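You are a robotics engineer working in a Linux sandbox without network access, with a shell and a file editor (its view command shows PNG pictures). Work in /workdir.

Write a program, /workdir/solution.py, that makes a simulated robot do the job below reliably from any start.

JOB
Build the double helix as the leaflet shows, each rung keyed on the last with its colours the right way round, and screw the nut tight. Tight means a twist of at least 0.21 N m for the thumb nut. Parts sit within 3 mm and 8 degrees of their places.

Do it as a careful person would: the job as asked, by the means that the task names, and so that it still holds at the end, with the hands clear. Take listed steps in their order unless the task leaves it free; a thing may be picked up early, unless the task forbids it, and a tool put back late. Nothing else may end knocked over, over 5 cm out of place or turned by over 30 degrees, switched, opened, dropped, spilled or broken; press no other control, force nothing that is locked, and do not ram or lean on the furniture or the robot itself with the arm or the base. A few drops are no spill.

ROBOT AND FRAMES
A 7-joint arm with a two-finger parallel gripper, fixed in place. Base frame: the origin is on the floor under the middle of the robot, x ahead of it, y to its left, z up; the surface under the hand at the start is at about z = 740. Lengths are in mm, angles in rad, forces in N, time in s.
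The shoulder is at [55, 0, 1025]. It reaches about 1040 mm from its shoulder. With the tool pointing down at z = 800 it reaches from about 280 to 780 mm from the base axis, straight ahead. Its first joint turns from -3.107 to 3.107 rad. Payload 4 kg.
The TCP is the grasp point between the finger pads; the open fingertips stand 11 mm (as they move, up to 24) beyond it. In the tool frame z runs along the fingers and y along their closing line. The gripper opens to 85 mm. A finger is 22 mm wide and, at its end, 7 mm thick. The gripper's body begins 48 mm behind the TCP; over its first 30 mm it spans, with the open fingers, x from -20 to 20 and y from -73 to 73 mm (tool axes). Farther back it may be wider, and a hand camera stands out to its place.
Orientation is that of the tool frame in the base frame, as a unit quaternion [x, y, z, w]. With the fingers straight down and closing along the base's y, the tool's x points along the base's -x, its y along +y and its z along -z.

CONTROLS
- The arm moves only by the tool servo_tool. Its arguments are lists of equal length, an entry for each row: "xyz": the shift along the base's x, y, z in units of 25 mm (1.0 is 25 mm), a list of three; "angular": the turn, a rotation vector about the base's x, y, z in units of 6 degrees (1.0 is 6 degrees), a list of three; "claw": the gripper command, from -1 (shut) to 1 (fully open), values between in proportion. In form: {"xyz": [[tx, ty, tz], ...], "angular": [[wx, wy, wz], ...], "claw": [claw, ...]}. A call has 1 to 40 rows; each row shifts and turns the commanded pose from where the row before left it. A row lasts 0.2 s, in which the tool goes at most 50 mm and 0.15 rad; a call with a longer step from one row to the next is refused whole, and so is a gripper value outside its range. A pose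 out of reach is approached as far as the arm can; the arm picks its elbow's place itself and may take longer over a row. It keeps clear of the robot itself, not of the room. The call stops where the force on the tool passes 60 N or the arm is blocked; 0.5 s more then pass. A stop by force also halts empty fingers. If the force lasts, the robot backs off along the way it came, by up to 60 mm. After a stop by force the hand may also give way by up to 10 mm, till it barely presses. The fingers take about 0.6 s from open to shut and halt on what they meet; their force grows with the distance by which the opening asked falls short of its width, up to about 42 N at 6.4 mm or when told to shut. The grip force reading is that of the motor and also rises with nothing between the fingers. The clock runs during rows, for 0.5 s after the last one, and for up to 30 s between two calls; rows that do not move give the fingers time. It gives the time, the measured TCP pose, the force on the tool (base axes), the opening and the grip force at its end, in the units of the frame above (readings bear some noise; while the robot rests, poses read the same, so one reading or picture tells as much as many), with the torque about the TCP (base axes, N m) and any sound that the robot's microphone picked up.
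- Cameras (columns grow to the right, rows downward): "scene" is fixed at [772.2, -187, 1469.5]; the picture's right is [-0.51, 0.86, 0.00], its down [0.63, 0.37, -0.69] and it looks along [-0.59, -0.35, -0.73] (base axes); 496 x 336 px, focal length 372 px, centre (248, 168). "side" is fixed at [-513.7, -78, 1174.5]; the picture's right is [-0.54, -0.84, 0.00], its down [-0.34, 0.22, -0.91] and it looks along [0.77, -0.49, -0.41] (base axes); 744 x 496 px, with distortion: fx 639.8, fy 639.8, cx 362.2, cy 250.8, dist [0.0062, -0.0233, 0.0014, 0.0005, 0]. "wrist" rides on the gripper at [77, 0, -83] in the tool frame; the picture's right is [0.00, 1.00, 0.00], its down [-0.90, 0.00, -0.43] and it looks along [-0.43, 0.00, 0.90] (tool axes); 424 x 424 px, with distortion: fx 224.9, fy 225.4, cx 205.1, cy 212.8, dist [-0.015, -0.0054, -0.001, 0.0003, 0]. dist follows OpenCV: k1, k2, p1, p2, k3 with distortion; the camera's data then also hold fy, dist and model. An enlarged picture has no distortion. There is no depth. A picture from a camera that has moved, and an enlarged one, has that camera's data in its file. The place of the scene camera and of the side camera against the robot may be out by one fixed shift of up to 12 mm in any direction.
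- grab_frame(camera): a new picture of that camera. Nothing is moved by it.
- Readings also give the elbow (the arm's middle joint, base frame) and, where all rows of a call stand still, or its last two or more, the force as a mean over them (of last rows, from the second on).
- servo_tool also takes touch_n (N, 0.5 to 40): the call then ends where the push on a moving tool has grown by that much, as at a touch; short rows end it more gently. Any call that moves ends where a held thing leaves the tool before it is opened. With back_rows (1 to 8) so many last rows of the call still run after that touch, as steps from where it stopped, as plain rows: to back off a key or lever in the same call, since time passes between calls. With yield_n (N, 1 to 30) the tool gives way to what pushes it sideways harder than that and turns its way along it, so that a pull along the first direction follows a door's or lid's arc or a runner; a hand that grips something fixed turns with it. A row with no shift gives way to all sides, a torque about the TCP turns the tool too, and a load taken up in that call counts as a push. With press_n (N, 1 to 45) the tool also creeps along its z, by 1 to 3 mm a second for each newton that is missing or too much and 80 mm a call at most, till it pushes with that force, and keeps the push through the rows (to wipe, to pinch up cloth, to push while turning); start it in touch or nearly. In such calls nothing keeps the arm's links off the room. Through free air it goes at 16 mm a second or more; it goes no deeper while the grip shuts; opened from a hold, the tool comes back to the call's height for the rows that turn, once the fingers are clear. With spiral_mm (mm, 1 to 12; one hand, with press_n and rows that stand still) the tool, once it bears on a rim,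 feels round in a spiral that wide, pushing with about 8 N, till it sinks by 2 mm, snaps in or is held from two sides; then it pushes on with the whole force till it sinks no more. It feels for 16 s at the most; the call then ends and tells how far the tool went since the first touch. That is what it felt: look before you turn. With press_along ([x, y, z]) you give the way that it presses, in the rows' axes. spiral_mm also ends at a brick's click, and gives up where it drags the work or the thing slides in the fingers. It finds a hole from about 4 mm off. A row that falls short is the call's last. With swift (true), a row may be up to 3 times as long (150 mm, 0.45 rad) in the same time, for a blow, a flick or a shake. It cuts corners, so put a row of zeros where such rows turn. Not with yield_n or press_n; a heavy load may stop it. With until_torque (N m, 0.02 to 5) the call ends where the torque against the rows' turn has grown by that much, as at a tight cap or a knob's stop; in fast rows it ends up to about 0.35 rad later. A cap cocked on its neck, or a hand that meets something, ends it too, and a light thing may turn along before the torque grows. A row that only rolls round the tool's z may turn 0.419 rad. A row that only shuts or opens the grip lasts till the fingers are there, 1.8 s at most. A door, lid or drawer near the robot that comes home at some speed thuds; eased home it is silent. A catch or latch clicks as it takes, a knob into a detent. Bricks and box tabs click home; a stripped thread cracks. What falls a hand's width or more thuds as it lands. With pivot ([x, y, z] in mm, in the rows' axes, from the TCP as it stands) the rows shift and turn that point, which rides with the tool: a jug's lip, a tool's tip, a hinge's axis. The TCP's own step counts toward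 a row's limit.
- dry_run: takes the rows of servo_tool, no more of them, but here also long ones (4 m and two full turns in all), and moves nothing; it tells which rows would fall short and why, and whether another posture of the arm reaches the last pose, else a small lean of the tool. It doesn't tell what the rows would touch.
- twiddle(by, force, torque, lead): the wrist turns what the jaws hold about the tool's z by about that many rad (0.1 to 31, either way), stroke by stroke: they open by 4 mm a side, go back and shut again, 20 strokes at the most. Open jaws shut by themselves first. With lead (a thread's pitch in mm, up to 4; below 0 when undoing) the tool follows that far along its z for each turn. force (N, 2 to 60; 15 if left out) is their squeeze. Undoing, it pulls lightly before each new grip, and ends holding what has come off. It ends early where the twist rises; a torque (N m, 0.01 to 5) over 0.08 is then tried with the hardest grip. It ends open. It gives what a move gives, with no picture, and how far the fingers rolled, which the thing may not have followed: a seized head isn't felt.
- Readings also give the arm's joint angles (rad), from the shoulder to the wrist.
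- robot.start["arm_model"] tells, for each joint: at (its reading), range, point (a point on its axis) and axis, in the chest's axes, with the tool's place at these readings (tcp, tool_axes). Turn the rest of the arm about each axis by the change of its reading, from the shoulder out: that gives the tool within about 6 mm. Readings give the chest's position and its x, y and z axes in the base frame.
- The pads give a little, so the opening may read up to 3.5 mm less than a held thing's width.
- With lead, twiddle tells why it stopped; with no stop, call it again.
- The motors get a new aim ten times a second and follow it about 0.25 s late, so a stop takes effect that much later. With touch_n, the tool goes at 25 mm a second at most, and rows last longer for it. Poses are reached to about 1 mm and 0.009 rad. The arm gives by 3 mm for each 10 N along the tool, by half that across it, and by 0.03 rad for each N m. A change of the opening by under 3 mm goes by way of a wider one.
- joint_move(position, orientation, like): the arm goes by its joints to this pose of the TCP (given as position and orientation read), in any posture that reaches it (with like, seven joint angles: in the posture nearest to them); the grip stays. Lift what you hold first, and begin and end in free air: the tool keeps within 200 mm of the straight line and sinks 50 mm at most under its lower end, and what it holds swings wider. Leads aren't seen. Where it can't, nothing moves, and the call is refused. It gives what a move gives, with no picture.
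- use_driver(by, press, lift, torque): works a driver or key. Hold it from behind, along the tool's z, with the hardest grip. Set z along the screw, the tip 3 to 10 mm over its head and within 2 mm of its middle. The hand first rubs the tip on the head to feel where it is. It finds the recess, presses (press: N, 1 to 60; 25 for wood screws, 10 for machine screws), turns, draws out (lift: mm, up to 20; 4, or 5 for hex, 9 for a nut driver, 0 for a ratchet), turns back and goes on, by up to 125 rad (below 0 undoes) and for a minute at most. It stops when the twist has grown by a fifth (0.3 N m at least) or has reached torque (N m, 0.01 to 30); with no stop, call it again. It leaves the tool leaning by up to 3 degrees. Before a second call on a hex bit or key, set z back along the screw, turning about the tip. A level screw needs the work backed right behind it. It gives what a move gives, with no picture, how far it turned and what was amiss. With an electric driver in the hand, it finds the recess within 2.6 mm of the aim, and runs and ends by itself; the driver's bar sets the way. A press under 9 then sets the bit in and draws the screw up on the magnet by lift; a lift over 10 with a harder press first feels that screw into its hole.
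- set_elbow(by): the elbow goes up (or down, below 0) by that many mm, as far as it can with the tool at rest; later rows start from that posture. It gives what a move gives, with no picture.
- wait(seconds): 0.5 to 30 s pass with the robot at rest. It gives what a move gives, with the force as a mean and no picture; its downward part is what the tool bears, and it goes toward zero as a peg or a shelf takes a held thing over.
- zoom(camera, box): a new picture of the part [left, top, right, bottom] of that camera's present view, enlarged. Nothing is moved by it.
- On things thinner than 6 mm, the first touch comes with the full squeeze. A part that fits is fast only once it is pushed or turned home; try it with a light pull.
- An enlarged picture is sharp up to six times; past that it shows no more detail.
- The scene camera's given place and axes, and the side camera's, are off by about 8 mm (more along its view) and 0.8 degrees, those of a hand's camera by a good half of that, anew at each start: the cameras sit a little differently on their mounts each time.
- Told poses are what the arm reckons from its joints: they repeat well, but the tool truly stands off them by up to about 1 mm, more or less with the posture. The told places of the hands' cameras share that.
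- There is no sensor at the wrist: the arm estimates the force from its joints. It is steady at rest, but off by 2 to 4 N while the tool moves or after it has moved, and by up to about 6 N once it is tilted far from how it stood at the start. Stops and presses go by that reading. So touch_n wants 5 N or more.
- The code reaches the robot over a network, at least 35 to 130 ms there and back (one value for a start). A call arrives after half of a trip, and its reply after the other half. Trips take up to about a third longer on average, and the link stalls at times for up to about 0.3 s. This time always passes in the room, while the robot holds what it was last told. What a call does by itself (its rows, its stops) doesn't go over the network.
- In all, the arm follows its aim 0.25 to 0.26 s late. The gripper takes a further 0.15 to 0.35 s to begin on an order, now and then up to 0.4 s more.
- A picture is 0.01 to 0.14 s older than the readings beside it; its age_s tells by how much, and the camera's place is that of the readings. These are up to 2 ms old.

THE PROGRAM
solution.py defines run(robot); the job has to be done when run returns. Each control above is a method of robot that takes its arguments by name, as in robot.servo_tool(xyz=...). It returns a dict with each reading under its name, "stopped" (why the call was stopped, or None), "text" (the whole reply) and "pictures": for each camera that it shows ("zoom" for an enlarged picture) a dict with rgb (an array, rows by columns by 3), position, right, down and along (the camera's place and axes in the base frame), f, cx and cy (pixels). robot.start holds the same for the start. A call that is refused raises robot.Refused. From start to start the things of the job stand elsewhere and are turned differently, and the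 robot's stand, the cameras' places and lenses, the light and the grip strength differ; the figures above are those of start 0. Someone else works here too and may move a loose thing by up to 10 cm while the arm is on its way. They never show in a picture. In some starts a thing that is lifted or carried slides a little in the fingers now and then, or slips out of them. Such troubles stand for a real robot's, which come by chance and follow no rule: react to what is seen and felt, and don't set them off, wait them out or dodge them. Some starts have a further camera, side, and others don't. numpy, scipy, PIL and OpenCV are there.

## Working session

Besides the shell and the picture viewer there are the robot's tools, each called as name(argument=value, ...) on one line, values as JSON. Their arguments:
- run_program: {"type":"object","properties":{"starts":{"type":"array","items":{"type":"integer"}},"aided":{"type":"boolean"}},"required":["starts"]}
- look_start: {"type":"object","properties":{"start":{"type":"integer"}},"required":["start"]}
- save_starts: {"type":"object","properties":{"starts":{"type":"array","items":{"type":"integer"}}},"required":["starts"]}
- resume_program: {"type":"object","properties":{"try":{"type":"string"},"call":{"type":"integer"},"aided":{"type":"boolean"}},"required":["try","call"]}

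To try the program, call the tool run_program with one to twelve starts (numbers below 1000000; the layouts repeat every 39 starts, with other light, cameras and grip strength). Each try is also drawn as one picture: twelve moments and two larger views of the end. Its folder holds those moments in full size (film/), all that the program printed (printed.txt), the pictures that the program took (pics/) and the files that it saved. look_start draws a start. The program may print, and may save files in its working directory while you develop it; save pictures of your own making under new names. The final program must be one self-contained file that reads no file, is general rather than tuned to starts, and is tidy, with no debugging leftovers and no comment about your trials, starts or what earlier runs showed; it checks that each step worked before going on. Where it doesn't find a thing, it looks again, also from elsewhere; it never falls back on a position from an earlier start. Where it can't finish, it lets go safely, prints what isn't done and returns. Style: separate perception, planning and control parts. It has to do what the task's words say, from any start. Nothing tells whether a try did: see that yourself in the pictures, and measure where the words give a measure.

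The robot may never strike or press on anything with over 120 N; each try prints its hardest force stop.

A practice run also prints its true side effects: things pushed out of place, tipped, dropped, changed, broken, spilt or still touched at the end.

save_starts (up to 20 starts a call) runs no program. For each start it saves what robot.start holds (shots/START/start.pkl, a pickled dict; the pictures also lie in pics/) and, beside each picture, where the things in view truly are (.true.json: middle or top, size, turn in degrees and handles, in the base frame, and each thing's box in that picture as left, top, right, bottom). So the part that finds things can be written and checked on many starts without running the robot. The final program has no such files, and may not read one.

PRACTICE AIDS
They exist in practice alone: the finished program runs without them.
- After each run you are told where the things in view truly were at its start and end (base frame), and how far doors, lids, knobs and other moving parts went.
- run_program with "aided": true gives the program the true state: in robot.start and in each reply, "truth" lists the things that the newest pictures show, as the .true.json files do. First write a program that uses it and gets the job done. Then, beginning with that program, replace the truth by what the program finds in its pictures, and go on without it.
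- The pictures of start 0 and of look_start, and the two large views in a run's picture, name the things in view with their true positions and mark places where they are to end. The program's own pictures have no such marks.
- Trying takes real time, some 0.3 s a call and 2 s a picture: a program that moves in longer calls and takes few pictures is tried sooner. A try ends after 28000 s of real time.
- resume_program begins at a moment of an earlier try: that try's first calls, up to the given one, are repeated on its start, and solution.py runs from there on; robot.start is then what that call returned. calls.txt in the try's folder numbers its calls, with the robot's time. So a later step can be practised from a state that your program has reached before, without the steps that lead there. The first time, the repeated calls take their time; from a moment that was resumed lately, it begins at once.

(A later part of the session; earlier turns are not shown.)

```bash
cd /workdir; ls; ls src dev; wc -l src/*; cat src/0_head.py src/a_geometry.py src/b_shapes.py src/c_parts.py
```

```text
__pycache__
dev
pics
runs
shots
solution.py
src
start0
dev:
a.png
b.png
ba.py
boot.py
build.sh
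dbg.py
fitrung.py
fitstand.py
head.py
leaf0.png
lib0.py
lib1.py
mkresume.py
p.pkl
scenes.png
sheet.py
state.py
t1.py
t_detect.py
t_lay.py
t_reach.py
t_work.py
util.py
wrists.png
x1.py
x2.py
x3.py

src:
0_head.py
a_geometry.py
b_shapes.py
c_parts.py
d_view.py
e_detect.py
f_calib.py
f_look.py
g_plan.py
h_control.py
i_job.py
   38 src/0_head.py
   74 src/a_geometry.py
  138 src/b_shapes.py
   88 src/c_parts.py
  143 src/d_view.py
  172 src/e_detect.py
   25 src/f_calib.py
  179 src/f_look.py
  385 src/g_plan.py
  107 src/h_control.py
  428 src/i_job.py
 1777 total
"""Build the double helix: ten keyed rungs on the stand's rod, then the thumb nut.

A rung is held by one arm with the hand leaning away from the rod, so that it can be
carried right down to its seat. All fine positions come from fitting models of the parts
to enlarged pictures of the wrist camera, which is first calibrated on the stand.

Lengths are in mm, angles in rad, forces in N.
"""

import copy
import itertools

import cv2
import numpy as np
from scipy import ndimage
from scipy.optimize import brentq, linear_sum_assignment
from scipy.spatial import ConvexHull
from scipy.spatial.transform import Rotation

# The leaflet: the colours of one strand from the bottom up. With the label toward the
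# reader it starts on the right and turns anticlockwise, seen from above.
STRAND = ("red", "green", "yellow", "blue", "blue", "red", "green", "yellow", "red", "blue")
PARTNER = {"red": "yellow", "yellow": "red", "green": "blue", "blue": "green"}
TWIST = np.radians(36)

# The kit.
TABLE_Z = 740.0
HUB_HEIGHT = 17.0
ARM_WIDTH = 14.0
COLLAR_TOP = 26.0
KEY_HEIGHT = 4.0
ROD_TOP = 214.0
NUT_HEIGHT = 19.0
NUT_WIDTH = 31.0
NUT_SEAT = COLLAR_TOP + len(STRAND) * HUB_HEIGHT + KEY_HEIGHT
THREAD_PITCH = 1.25

EDGE_CONTRAST = 0.012       # the weakest relative change per pixel that counts as an edge
# --------------------------------------------------------------------------
# Geometry
# --------------------------------------------------------------------------

UP = np.array([0.0, 0.0, 1.0])


def unit(v):
    v = np.asarray(v, float)
    return v / np.maximum(np.linalg.norm(v, axis=-1, keepdims=True), 1e-12)


def wrap(angle):
    return (angle + np.pi) % (2 * np.pi) - np.pi


def heading(angle):
    return np.array([np.cos(angle), np.sin(angle), 0.0])


def bearing(v):
    return float(np.arctan2(v[1], v[0]))


def turn(rotvec):
    return cv2.Rodrigues(np.asarray(rotvec, float).reshape(3, 1))[0]


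def rotvec(matrix):
    return Rotation.from_matrix(matrix).as_rotvec()


class Pose:
    """A rigid placement: p is the origin, the columns of R are the axes."""

    def __init__(self, p=(0, 0, 0), R=None):
        self.p = np.array(p, float)
        self.R = np.eye(3) if R is None else np.array(R, float)

    @staticmethod
    def flat(p, yaw):
        return Pose(p, turn(UP * yaw))

    @staticmethod
    def step(x):
        return Pose(x[:3], turn(x[3:6]))

    def __matmul__(self, other):
        return Pose(self.p + self.R @ other.p, self.R @ other.R)

    def __call__(self, points):
        return np.asarray(points, float) @ self.R.T + self.p

    def inv(self):
        return Pose(-self.R.T @ self.p, self.R.T)

    def shifted(self, v):
        return Pose(self.p + v, self.R)

    def raised(self, dz):
        return self.shifted(UP * dz)

    def gap(self, other):
        """Distance and angle to another pose."""
        return (float(np.linalg.norm(self.p - other.p)),
                float(np.linalg.norm(rotvec(self.R.T @ other.R))))

    @property
    def yaw(self):
        return bearing(self.R[:, 0])

    @property
    def tilt(self):
        return float(np.arccos(np.clip(abs(self.R[2, 2]), 0, 1)))
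# --------------------------------------------------------------------------
# Perception: shapes and their outlines
# --------------------------------------------------------------------------

def circle(centre, radius, count, u=(1, 0, 0), v=(0, 1, 0)):
    """Points and tangents of a circle."""
    a = (np.arange(count) + 0.5)[:, None] * 2 * np.pi / count
    u, v = np.asarray(u, float), np.asarray(v, float)
    return centre + radius * (np.cos(a) * u + np.sin(a) * v), np.cos(a) * v - np.sin(a) * u


def segment(a, b, count):
    """Points and tangents of a straight edge, short of its ends."""
    a, b = np.asarray(a, float), np.asarray(b, float)
    s = (np.arange(count) + 1)[:, None] / (count + 1)
    return a + s * (b - a), np.tile(unit(b - a), (count, 1))


class Ball:
    def __init__(self, centre, radius, count=40):
        self.centre, self.radius, self.count = np.array(centre, float), radius, count

    def outline(self, eye):
        if not self.count:
            return []
        d = eye - self.centre
        k = self.radius / np.linalg.norm(d)
        u = unit(np.cross(d, [0.31, 0.95, 0.02]))
        return [circle(self.centre + d * k * k, self.radius * np.sqrt(1 - k * k), self.count,
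                       u, np.cross(unit(d), u))]

    def hides(self, points, rays, margin):
        t = np.maximum(((self.centre - points) * rays).sum(1), 0)
        return np.linalg.norm(points + t[:, None] * rays - self.centre, axis=1) < self.radius + margin


class Drum:
    """An upright cylinder on the z axis; `rims` names the heights at which it shows an edge."""

    def __init__(self, radius, low, high, rims=(), count=48, sides=0):
        self.radius, self.low, self.high = radius, low, high
        self.rims, self.count, self.sides = rims, count, sides

    def outline(self, eye):
        out = [circle(UP * z, self.radius, self.count) for z in self.rims]
        if self.sides:
            half = np.arccos(min(self.radius / max(np.hypot(eye[0], eye[1]), 1e-6), 1))
            for sign in (-1, 1):
                foot = self.radius * heading(bearing(eye) + sign * half)
                out.append(segment(foot + UP * self.low, foot + UP * self.high, self.sides))
        return out

    def hides(self, points, rays, margin):
        dz = np.where(np.abs(rays[:, 2]) < 1e-9, 1e-9, rays[:, 2])
        ends = np.sort((np.array([self.low - margin, self.high + margin]) - points[:, 2:]) / dz[:, None], 1)
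        first = np.maximum(ends[:, 0], 0)
        t = -(points[:, :2] * rays[:, :2]).sum(1) / np.maximum((rays[:, :2] ** 2).sum(1), 1e-12)
        t = np.clip(t, first, np.maximum(ends[:, 1], first))
        near = np.linalg.norm(points[:, :2] + t[:, None] * rays[:, :2], axis=1)
        return (ends[:, 1] > first) & (near < self.radius + margin)

    def distance(self, points):
        out = np.hypot(points[:, 0], points[:, 1]) - self.radius
        over = points[:, 2] - self.high
        return np.where((out > 0) & (over > 0), np.hypot(out, over), np.maximum(out, over))


class Block:
    """A convex solid between two polygons (counter-clockwise from above)."""

    def __init__(self, bottom, top, counts=None, creases=False):
        self.bottom, self.top = np.array(bottom, float), np.array(top, float)
        self.counts, self.creases = counts, creases
        side = np.cross(np.roll(self.bottom, -1, 0) - self.bottom, self.top - self.bottom)
        lid = np.cross(self.top[1] - self.top[0], self.top[2] - self.top[1])
        self.normals = unit(np.vstack([side, lid, -lid]))
        self.offsets = (self.normals * np.vstack([self.bottom, self.top[0], self.bottom[0]])).sum(1)

    @staticmethod
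    def box(low, high, pose=None, taper=0.0, **kw):
        (x0, y0, z0), (x1, y1, z1) = low, high
        pose = pose or Pose()

        def ring(z, inset):
            return pose([[x0, y0 + inset, z], [x1, y0 + inset, z], [x1, y1 - inset, z], [x0, y1 - inset, z]])

        return Block(ring(z0, 0), ring(z1, taper), **kw)

    def outline(self, eye):
        out, n = [], len(self.top)
        facing = self.normals @ eye > self.offsets
        for i, count in enumerate(self.counts or ()):
            for loop, face in ((self.top, facing[n]), (self.bottom, facing[n + 1])):
                crease = self.creases and loop is self.top and face
                if count and (facing[i] != face or crease):
                    out.append(segment(loop[i], loop[(i + 1) % n], count))
        return out

    def hides(self, points, rays, margin):
        rate = rays @ self.normals.T
        rate = np.where(np.abs(rate) < 1e-9, 1e-9, rate)
        t = (self.offsets + margin - points @ self.normals.T) / rate
        enter = np.maximum(np.where(rate < 0, t, -np.inf).max(1), 0)
        return enter < np.where(rate > 0, t, np.inf).min(1)

    def distance(self, points):
        beyond = points @ self.normals.T - self.offsets
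        square = np.allclose(self.top[:, :2], self.bottom[:, :2])
        return np.where(square & (beyond.max(1) > 0), np.linalg.norm(np.maximum(beyond, 0), axis=1), beyond.max(1))


class Marks:
    """Edges without a body of their own: a bore, a label."""

    def __init__(self, *edges):
        self.edges = list(edges)

    def outline(self, eye):
        return self.edges

    def hides(self, points, rays, margin):
        return np.zeros(len(points), bool)


def hidden_by(shapes, points, eye, margin):
    rays = unit(eye - points)
    mask = np.zeros(len(points), bool)
    for shape in shapes:
        mask |= shape.hides(points, rays, margin)
    return mask


def visible_outline(shapes, eye):
    """Points and tangents of the edges of a model that can be seen from `eye`."""
    edges = [e for shape in shapes for e in shape.outline(eye)]
    points, tangents = (np.vstack(column) for column in zip(*edges))
    seen = ~hidden_by(shapes, points, eye, -0.04)
    return points[seen], tangents[seen]
# --------------------------------------------------------------------------
# Perception: models of the parts and of the fingers
# --------------------------------------------------------------------------

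WHITE_BALL = np.array([50.0, 0.0, 10.5])
PURPLE_BALL = np.array([49.5, 16.1, 19.0])
HALF_TURN = Pose.flat((0, 0, 0), np.pi)


def key_pair(height, yaw):
    return [Block.box((5.1, -6, height), (12.3, 6, height + KEY_HEIGHT), Pose.flat((0, 0, 0), yaw + half),
                      taper=1.2, counts=(3, 4, 3, 4), creases=True) for half in (0, np.pi)]


def rung_model():
    """Origin under the middle of the hub, x along the red or green arm."""
    shapes = [Drum(14.03, 0, HUB_HEIGHT, rims=(HUB_HEIGHT,), sides=6),
              Marks(circle(UP * HUB_HEIGHT, 4.46, 24))] + key_pair(HUB_HEIGHT, TWIST)
    next_white = Pose.flat(UP * HUB_HEIGHT, TWIST)(WHITE_BALL)
    for end in (Pose(), HALF_TURN):
        shapes += [Ball(end(WHITE_BALL), 7.5), Ball(end(PURPLE_BALL), 5.77),
                   Block.box((12, -6.9, 6), (45, 6.9, 15), end, counts=(12, 0, 12, 0))]
        links = [WHITE_BALL + s * (PURPLE_BALL - WHITE_BALL) for s in (0.4, 0.55, 0.7)]
        links += [PURPLE_BALL + s * unit(next_white - PURPLE_BALL) for s in (5.5, 7.5)]
        shapes += [Ball(end(centre), 3.1, count=0) for centre in links]
    return shapes


def stand_model():
    """Origin under the middle of the base, the label toward -y."""
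    label = [(-28, -60, 16.6), (28, -60, 16.6), (28, -36, 16.6), (-28, -36, 16.6)]
    return [Drum(69.8, 1.8, 14.2, rims=(1.8, 14.2), count=96),
            Marks(*[segment(label[i], label[(i + 1) % 4], (14, 7)[i % 2]) for i in range(4)]),
            Drum(14.03, 16, COLLAR_TOP, rims=(16, COLLAR_TOP), count=32, sides=3),
            Drum(3.97, COLLAR_TOP, 198.5, rims=(198.5,), count=24, sides=50),
            Drum(3.97, 198.5, ROD_TOP - 1.7, sides=10),
            Drum(3.0, ROD_TOP - 0.5, ROD_TOP, rims=(ROD_TOP,), count=24)] + key_pair(COLLAR_TOP, 0)


def nut_model():
    """Origin under the middle of the brass collar, x toward a corner of the knob."""
    corners = np.array([16 * heading(i * np.pi / 6) for i in range(12)])
    return [Block(corners + UP * 5, corners + UP * NUT_HEIGHT, counts=(4,) * 12, creases=True),
            Marks(circle(UP * NUT_HEIGHT, 4.24, 32)), Drum(11.5, 0, 5, rims=(0,), count=36)]


def leaflet_point(across, up):
    """A point of the board; the origin is the middle of its foot, y points to the back."""
    return np.stack(np.broadcast_arrays(across, 0.589 * np.asarray(up), 0.808 * np.asarray(up)), -1).astype(float)


def leaflet_body(margin):
    x = 210 + margin
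    return Block([(-x, -margin, 0), (x, -margin, 0), (x, 200, 0), (-x, 200, 0)],
                 [(-x, 193 - margin, 265 + margin), (x, 193 - margin, 265 + margin),
                  (x, 200, 265 + margin), (-x, 200, 265 + margin)])


def fingertip(opening):
    """How far the fingertips stand beyond the TCP."""
    return float(np.interp(opening, (0, 15, 35, 60, 85), (24.0, 23.9, 22.6, 18.5, 11.0)))


def finger_screens(opening, margin):
    """The parts of the hand that stand in the wrist camera's picture, in the tool frame."""
    inner, tip = max(opening / 2 - margin, 0), fingertip(opening) + margin
    shapes = [Block.box((-22, -45, -100), (22 + margin, 45, -45))]
    for side in (Pose(), HALF_TURN):
        shapes += [Block.box((-11 - margin, inner, tip - 42), (11 + margin, opening / 2 + 8 + margin, tip), side),
                   Block.box((-9, inner + 4, tip - 42), (9 + margin, opening / 2 + 14 + margin, tip - 4), side),
                   Block.box((-20, inner + 1, -80), (20 + margin, 78, tip - 36), side)]
    return shapes


RUNG, STAND, NUT = rung_model(), stand_model(), nut_model()
STAND_BASE = STAND[:3]


def seat(level):
    """Where the rung of that level belongs on the stand, x along the strand's own arm."""
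    return Pose.flat(UP * (COLLAR_TOP + level * HUB_HEIGHT), level * TWIST)


def helix_screens(stand, levels):
    """The rungs that are already on the stand, as things that hide its edges."""
    solid = [Drum(15.5, 0, HUB_HEIGHT + KEY_HEIGHT + 1), Block.box((-59, -9, 2), (59, 9, 19))]
    solid += [Ball(end(PURPLE_BALL), 11, count=0) for end in (Pose(), HALF_TURN)]
    return [(solid, stand @ seat(level)) for level in range(levels)]
```

```bash
cd /workdir; cat src/g_plan.py
```

```text
# --------------------------------------------------------------------------
# Planning: grips, reach, clearance and routes
# --------------------------------------------------------------------------

LEAN = np.radians(20)       # keeps the hand's body off the rod down to the lowest seat
RUNG_OPENING = 30.0
NUT_OPENING = 48.0
HOVER = 55.0                # height over a grip from which the hand looks and sets out
DOWNWARD = np.diag([1.0, -1.0, -1.0])


def tool_axes(yaw, lean=0.0):
    """Fingers down and the camera toward `yaw`; the hand's body leans that way by `lean`."""
    return turn(UP * yaw) @ turn((0, lean, 0)) @ DOWNWARD


def rung_grip(lean=LEAN):
    """The tool's pose on a rung's +x arm, between the hub and the purple ball."""
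    axes = tool_axes(0, lean)
    tips = np.array([28 - 9 * lean, 0, 2.5 + 11 * abs(np.sin(lean))])
    return Pose(tips - fingertip(ARM_WIDTH) * axes[:, 2], axes)


def nut_grip(yaw, lean=0.0):
    """The tool's pose on the nut, with the pads' middle line through the middle of the knob."""
    axes = tool_axes(yaw, lean)
    beyond = (9.0 - 11 * abs(np.sin(lean))) / np.cos(lean)
    return Pose(UP * 12 - (fingertip(NUT_WIDTH) - beyond) * axes[:, 2], axes)


class Reach:
    """What the arm can do with its elbow up."""

    def __init__(self, start):
        model = start["arm_model"]
        chest = Pose(start["chest position"], np.array(start["chest axes"]).T)
        joints = chest(model["point"])
        self.shoulder = np.array([*joints[0, :2], joints[1, 2]])
        self.upper, self.fore, self.hand = (
            np.linalg.norm(a - b) for a, b in ((joints[3], joints[1]), (joints[5], joints[3]),
                                               (chest(model["tcp"]), joints[5])))
        self.longest = self.upper + self.fore

    def wrist(self, pose):
        return pose.p - self.hand * pose.R[:, 2] - self.shoulder

    def posture(self, pose):
        """Shoulder to wrist distance, the wrist's bend (all of it, and the part along the arm) and its roll."""
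        wrist = self.wrist(pose)
        span = np.linalg.norm(wrist)
        corner = np.arccos(np.clip((span ** 2 + self.fore ** 2 - self.upper ** 2) / (2 * span * self.fore), -1, 1))
        pitch = np.arcsin(wrist[2] / span) - corner
        out = heading(bearing(wrist))
        forearm = out * np.cos(pitch) + UP * np.sin(pitch)
        axis = np.cross(forearm, pose.R[:, 2])
        roll = np.arctan2(axis @ pose.R[:, 0], -axis @ pose.R[:, 1])
        return span, np.arccos(forearm @ pose.R[:, 2]), axis @ np.cross(UP, out), roll

    def strain(self, pose):
        """Zero in comfort, rising toward the joints' ends, infinite beyond them."""
        span, bend, forward, roll = self.posture(pose)
        margins = np.array([(self.longest - 7 - span) / 40, (span - 275) / 50, (1.95 - bend) / 0.15,
                            (forward - 0.1) / 0.25])
        if margins.min() < 0:
            return np.inf
        return float((np.maximum(1 - margins, 0) ** 2).sum() + 0.7 * max(abs(roll) - 2.9, 0) / 0.25)

    def within(self, pose):
        """The pose, moved toward or away from the shoulder until the arm has some room left."""
        wrist = self.wrist(pose)
        radius = np.hypot(wrist[0], wrist[1])
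        near, far = (np.sqrt(max(span ** 2 - wrist[2] ** 2, 200.0 ** 2)) for span in (285, self.longest - 14))

        def at(r):
            return pose.shifted(heading(bearing(wrist)) * (r - radius))

        def overbent(r):
            return self.posture(at(r))[1] - 1.88

        best = np.clip(radius, near, far)
        return at(brentq(overbent, near, best, xtol=0.5) if overbent(near) < 0 < overbent(best) else best)

    def swing(self, a, roll, b):
        """The turn about the vertical from a to b that keeps the last joint (now at `roll`) in its range."""
        here, there = bearing(self.wrist(a)), bearing(self.wrist(b))
        target = self.posture(b)[3]
        return (wrap(there - here) + target + wrap(b.yaw - there - target)
                - roll - wrap(a.yaw - here - roll))


def hand_spheres(opening, load=None):
    """Centres (tool frame) and radii of spheres that enclose the hand and its load."""
    half, tip = opening / 2, fingertip(opening)
    spheres = [(0, 0, z, 42) for z in (-115, -150, -190, -230)] + [(0, 0, -300, 55)]
    spheres += [(-38, 0, -92, 20), (-38, 0, -112, 20), (79, 0, -93, 24), (52, 0, -115, 14)]
    for s in (-1, 1):
        spheres += [(x, s * (half + 4), z, 7) for x in (-5, 5) for z in (tip - 6, tip - 16, tip - 26)]
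        spheres += [(x, s * (half + y), tip - z, 11) for x in (-8, 8) for y, z in ((8, 37), (21, 47), (29, 62))]
        spheres += [(0, s * (43 + 0.25 * half), -62, 22), (0, s * 20, -72, 28), (58, s * 25, -150, 28)]
    if load is not None:
        spheres += [(*load((x, 0, 12)), 16) for x in (-50, -25, 0, 25, 50)]
    spheres = np.array(spheres, float)
    return spheres[:, :3], spheres[:, 3]


class Thing:
    """A loose part: the nut, or a rung, whose kind is the colour of its +x arm."""

    def __init__(self, kind, pose):
        self.kind, self.pose = kind, pose
        if kind == "nut":
            self.name, self.ends, self.model, self.body = "nut", ["nut"], NUT, Drum(16, 0, NUT_HEIGHT)
            self.width, self.opening, self.spine = NUT_WIDTH, NUT_OPENING, [(0, 0, 10)]
        else:
            self.name, self.ends = f"{kind} and {PARTNER[kind]} rung", [kind, PARTNER[kind]]
            self.model, self.body = RUNG, RUNG_BODY
            self.width, self.opening, self.spine = ARM_WIDTH, RUNG_OPENING, [(x, 0, 10) for x in range(-44, 45, 22)]

    def by_arm(self, kind):
        """The part's pose with x along the arm of that colour."""
        return self.pose if kind == self.kind else self.pose @ HALF_TURN


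RUNG_BODY = Block.box((-58, -22, 0), (58, 22, 25))


def grown(hull, points):
    """The convex hull, on the table, of a hull and further points."""
    return ConvexHull([p[:2] for p in points] + ([] if hull is None else list(hull.points[hull.vertices])))


def outside(hull, points):
    """How far points lie outside a hull."""
    return (points[:, :2] @ hull.equations[:, :2].T + hull.equations[:, 2]).max(1)


class Scene:
    """What is known of the table."""

    def __init__(self):
        self.table = TABLE_Z
        self.stand = None
        self.levels = 0
        self.leaflet = None
        self.things = []
        self.spread = None
        self.ground = None

    def missing(self):
        """Whether a part that is still needed has not been seen."""
        kinds = [t.kind for t in self.things]
        return "nut" not in kinds or any(
            sum(k in pair for k in kinds) < sum(c in pair for c in STRAND[self.levels:]) for pair in PARTNER.items())

    def mark_ground(self, robot_at):
        """The job's things outline the part of the table that is theirs; with the robot, the room to move in."""
        self.spread = grown(self.spread, [t.pose.p for t in self.things] + [self.stand(70 * heading(a)) for a in range(6)])
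        board = [] if self.leaflet is None else list(self.leaflet(leaflet_point([-210, 210], 150)))
        self.ground = grown(self.spread, [robot_at] + board)

    def obstacles(self, without=()):
        solids = [(t.body, t.pose) for t in self.things if t not in without]
        if self.leaflet is not None:
            solids.append((LEAFLET_BODY, self.leaflet))
        if self.stand is not None and "stand" not in without:
            top = COLLAR_TOP + self.levels * HUB_HEIGHT + 9
            solids += [(Drum(70, 0, 17), self.stand), (Drum(5, 0, ROD_TOP + NUT_HEIGHT), self.stand),
                       (Drum(59 if self.levels else 15, 0, top), self.stand)]
        return solids

    def clearance(self, poses, opening, load=None, without=()):
        """The least gap between the hand, at each of the poses, and the things on the table."""
        centres, radii = hand_spheres(opening, load)
        points, radii = np.vstack([pose(centres) for pose in poses]), np.tile(radii, len(poses))
        gaps = np.full(len(points), 200.0)
        for solid, place in self.obstacles(without):
            gaps = np.minimum(gaps, solid.distance(place.inv()(points)) - radii)
        if self.ground is not None:
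            low = points[:, 2] - radii < self.table + 270
            gaps[low] = np.minimum(gaps, 150 - outside(self.ground, points) - radii)[low]
        return gaps.reshape(len(poses), -1).min(1)


LEAFLET_BODY = leaflet_body(5)


def pose_cost(scene, reach, poses, opening, without=()):
    """How awkward it is to hold these poses: infinite if one is out of reach or touches something."""
    strain = max(reach.strain(pose) for pose in poses)
    if not np.isfinite(strain):
        return np.inf
    gap = scene.clearance(poses, opening, without=without).min()
    return strain + 2 * max(1 - gap / 25, 0) ** 2 if gap > 4 else np.inf


def route(scene, reach, a, roll, b, opening, load=None, without=()):
    """Poses from a to b: up, round the shoulder at the lowest height that is clear, and down."""
    swing = reach.swing(a, roll, b)
    polar = [(np.linalg.norm(v[:2]), bearing(v)) for v in (a.p - reach.shoulder, b.p - reach.shoulder)]
    arc = wrap(polar[1][1] - polar[0][1])
    level_a, level_b = turn(-UP * a.yaw) @ a.R, turn(-UP * b.yaw) @ b.R
    lean = rotvec(level_b @ level_a.T)
    count = int(max(np.linalg.norm(b.p - a.p) / 20, abs(swing) / 0.1, np.linalg.norm(lean) / 0.1)) + 2

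    def across(s, z, inward):
        radius = polar[0][0] + s * (polar[1][0] - polar[0][0]) - inward * np.sin(np.pi * s)
        p = reach.shoulder + radius * heading(polar[0][1] + s * arc)
        return Pose((p[0], p[1], z), turn(UP * (a.yaw + s * swing)) @ turn(s * lean) @ level_a)

    def column(pose, z):
        return [reach.within(pose.raised(dz)) for dz in np.linspace(0, z - pose.p[2], int((z - pose.p[2]) / 20) + 2)[1:]]

    ends = scene.clearance([a, b], opening, load, without)
    best = None
    lowest = max(a.p[2], b.p[2])
    for z in np.arange(lowest, max(lowest, scene.table + 350) + 1, 30):
        for inward in (0, 70, 140, -70):
            legs = [column(a, z), [reach.within(across(s, z, inward)) for s in np.linspace(0, 1, count)[1:]],
                    column(b, z)[-2::-1] + [b]]
            poses = [pose for leg in legs for pose in leg]
            away = np.array([[sum(np.multiply(pose.gap(end), (1, 100))) for end in (a, b)] for pose in poses])
            wanted = np.minimum((ends - 6 + 0.1 * away).min(1), 22)
            spare = (scene.clearance(poses, opening, load, without) - wanted).min()
            if spare >= 0:
                return legs
            if best is None or spare > best[0]:
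                best = spare, legs
    return best[1] if best[0] > -10 else None


# --------------------------------------------------------------------------
# Planning: which part next, and by which end
# --------------------------------------------------------------------------

RUNG_GRIP = rung_grip()
LOOK = 45.0                 # height of a held part over the rod's tip when the stand is measured
DETOUR = 6.0                # the cost of putting a part down and taking it anew


def pick_cost(scene, reach, thing, grip):
    return pose_cost(scene, reach, [grip, reach.within(grip.raised(HOVER))], thing.opening, (thing,))


def best_grip(scene, reach, thing, kind):
    """The tool's pose for taking a rung by that arm, or the nut across two flats; None if there is none."""
    options = [(0, thing.by_arm(kind) @ RUNG_GRIP)]
    if kind == "nut":
        grips = [(lean, thing.pose @ nut_grip(flat, lean))
                 for flat in np.radians(np.arange(15, 360, 30)) for lean in (0, -0.2, -0.4, -0.55)]
        options = [(0.1 * abs(reach.posture(grip)[3]) + (DETOUR - lean) * (lean < 0), grip) for lean, grip in grips]
    cost, grip = min(((extra + pick_cost(scene, reach, thing, grip), grip) for extra, grip in options),
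                     key=lambda option: option[0])
    return grip if np.isfinite(cost) else None


def fit_for_rod(part, load):
    """Whether a part lies in the fingers well enough to be carried to its place on the rod."""
    tool = load.inv()
    if part.kind == "nut":
        return load.tilt < 0.05 and np.linalg.norm(load(UP * 12)[:2]) < 1.5 and load.p[2] < 32
    x, _, z = tool(UP * 18) - RUNG_GRIP(UP * 18)
    return abs(x) < 5 and -3.5 < z < 6 and -0.06 < tool.tilt - LEAN < 0.2


def strand_end(level, colour):
    """The place on the stand of that level's arm of that colour."""
    return seat(level) if colour == STRAND[level] else seat(level) @ HALF_TURN


def carry_cost(scene, reach, place):
    """How awkward it is to carry a rung by its +x arm between the rod's tip and that place."""
    low = place @ RUNG_GRIP
    high = low.raised(scene.stand.p[2] + ROD_TOP + 12 - place.p[2])
    return pose_cost(scene, reach, [low, low.raised(45), high], 24, ("stand",))


def thread_cost(scene, reach, level, colour):
    return carry_cost(scene, reach, scene.stand @ strand_end(level, colour))


def work_cost(scene, reach):
    """How awkward the worst of the remaining parts is to put on, with the stand where it is."""
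    bare = copy.copy(scene)
    bare.things = []
    nut = nut_grip(bearing(scene.stand.p - reach.shoulder)).shifted(scene.stand(UP * (ROD_TOP + 12)))
    return max([reach.strain(nut)] + [min(thread_cost(bare, reach, level, colour) for colour in (own, PARTNER[own]))
                                      for level, own in enumerate(STRAND) if level >= scene.levels])


def stand_is_workable(scene, reach):
    return work_cost(scene, reach) < 1.5 and reach.posture(
        nut_grip(0).shifted(scene.stand(UP * (ROD_TOP + 12))))[0] < reach.longest - 12


def stand_place(scene, reach):
    """The nearest place for the stand at which the hand can work on it, best with nothing in the way."""
    trial, options = copy.copy(scene), []
    inward = bearing(reach.shoulder - scene.stand.p)
    for distance in range(12, 121, 12):
        for side in np.radians(np.arange(0, 360, 30)):
            margin = scene.stand.shifted((distance - 6) * heading(inward + side))
            trial.stand = margin
            if outside(scene.spread, margin.p[None])[0] < -30 and stand_is_workable(trial, reach):
                place = scene.stand.shifted(distance * heading(inward + side))
                crowd = sum(np.linalg.norm((t.pose(t.spine) - place.p)[:, :2], axis=1).min() < 92 for t in scene.things)
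                options.append((crowd + distance / 20 + 0.1 * abs(wrap(side)), place))
        if options and distance >= 36:
            break
    return min(options, key=lambda option: option[0], default=(0, None))[1]


def rod_grip(scene, reach):
    """The tool's pose on the rod, above the rungs, with the fingers pointing away from the robot."""
    axes = tool_axes(bearing(scene.stand.p - reach.shoulder), -0.5)
    height = np.clip(seat(scene.levels).p[2] + 26, 185, ROD_TOP - 3)
    return Pose(scene.stand(UP * height) - 12 * axes[:, 2], axes)


def choose_rung(scene, reach):
    """The rung for the next level, the arm to carry it by, and whether it can be taken so where it lies.

    The rungs are shared out over all open levels, so that few have to be put down in between.
    """
    rungs = [t for t in scene.things if t.kind != "nut"]
    levels = range(scene.levels, len(STRAND))
    picks = {(t, colour): pick_cost(scene, reach, t, t.by_arm(colour) @ RUNG_GRIP)
             for t in rungs for colour in t.ends}
    costs, ways = np.full((len(levels), len(rungs)), 1e4), {}
    for i, level in enumerate(levels):
        for colour in (STRAND[level], PARTNER[STRAND[level]]):
            threading = thread_cost(scene, reach, level, colour)
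            for j, rung in enumerate(rungs):
                if (rung, colour) in picks:
                    direct, other = picks[rung, colour], picks[rung, PARTNER[colour]]
                    cost = (threading + min(direct, other + DETOUR, 3 * DETOUR if i else np.inf)) * (1 if i else 1.5)
                    if cost < costs[i, j]:
                        costs[i, j], ways[i, j] = cost, (rung, colour, direct <= other + DETOUR)
    costs[0] -= 1e4 * (costs[0] < 1e4)
    chosen = dict(zip(*linear_sum_assignment(costs)))
    return ways.get((0, chosen.get(0)))


def free_spot(scene, reach, thing, grips, near, keep_off=()):
    """A bare place for a part, close to `near`, where each of the grips (poses on the part) is possible."""
    ticks = np.arange(-500, 501, 20.0)
    places = np.array([(scene.stand.p[0] + x, scene.stand.p[1] + y, scene.table) for x in ticks for y in ticks])
    places = places[outside(scene.spread, places) < -10]
    radius = np.linalg.norm((places - reach.shoulder)[:, :2], axis=1)
    effort = np.linalg.norm(places - near, axis=1) / 300 + np.maximum(np.abs(radius - 520) - 70, 0) / 50
    solids = scene.obstacles((thing,)) + list(keep_off)
    options = []
    for yaw in np.arange(0, 2 * np.pi, np.pi / 6):
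        points = (places[:, None] + Pose.flat((0, 0, 0), yaw)(thing.spine)).reshape(-1, 3)
        room = np.min([solid.distance(at.inv()(points)) for solid, at in solids], 0).reshape(len(places), -1).min(1)
        options += [(e + max(60 - r, 0) / 20, Pose.flat(p, yaw)) for e, r, p in zip(effort, room, places) if r > 32]
    best = (np.inf, None)
    for cost, spot in sorted(options, key=lambda o: o[0]):
        if cost >= best[0]:
            break
        for grip in grips:
            cost += pick_cost(scene, reach, thing, spot @ grip) if cost < best[0] else 0
        best = min(best, (cost, spot), key=lambda o: o[0])
    return best[1]


def viewpoints(reach, table, middle):
    """Poses for looking over the table: three along an arc, then others to fall back on."""
    places = [(0.55, 490, 500), (0, 490, 500), (-0.55, 490, 500), (-0.3, 660, 420), (0.3, 660, 420),
              (0.8, 400, 420), (0.25, 380, 420), (-0.25, 380, 420), (-0.8, 400, 420), (-1.15, 520, 480),
              (1.15, 520, 480)]
    return [overlook(reach, reach.shoulder * (1, 1, 0) + radius * heading(middle + side) + UP * table, height)
            for side, radius, height in places]


def overlook(reach, point, height):
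    """A pose from which the camera looks down on a point of the table from that height."""
    axes = tool_axes(bearing(point - reach.shoulder), -0.35)
    return reach.within(Pose(point + UP * height - axes @ (77, 0, -83), axes))


def calibration_poses(reach, stand):
    """Poses over the rod that show the stand from all sides."""
    out = bearing(stand.p - reach.shoulder)
    return [reach.within(Pose(stand.p + heading(out + yaw) * (30 + 20 * lean) + UP * 290, tool_axes(out + yaw, lean)))
            for yaw, lean in ((2.4, 0.35), (1.2, 0), (0, -0.25), (-1.2, 0.1), (-2.4, 0.35))]
```

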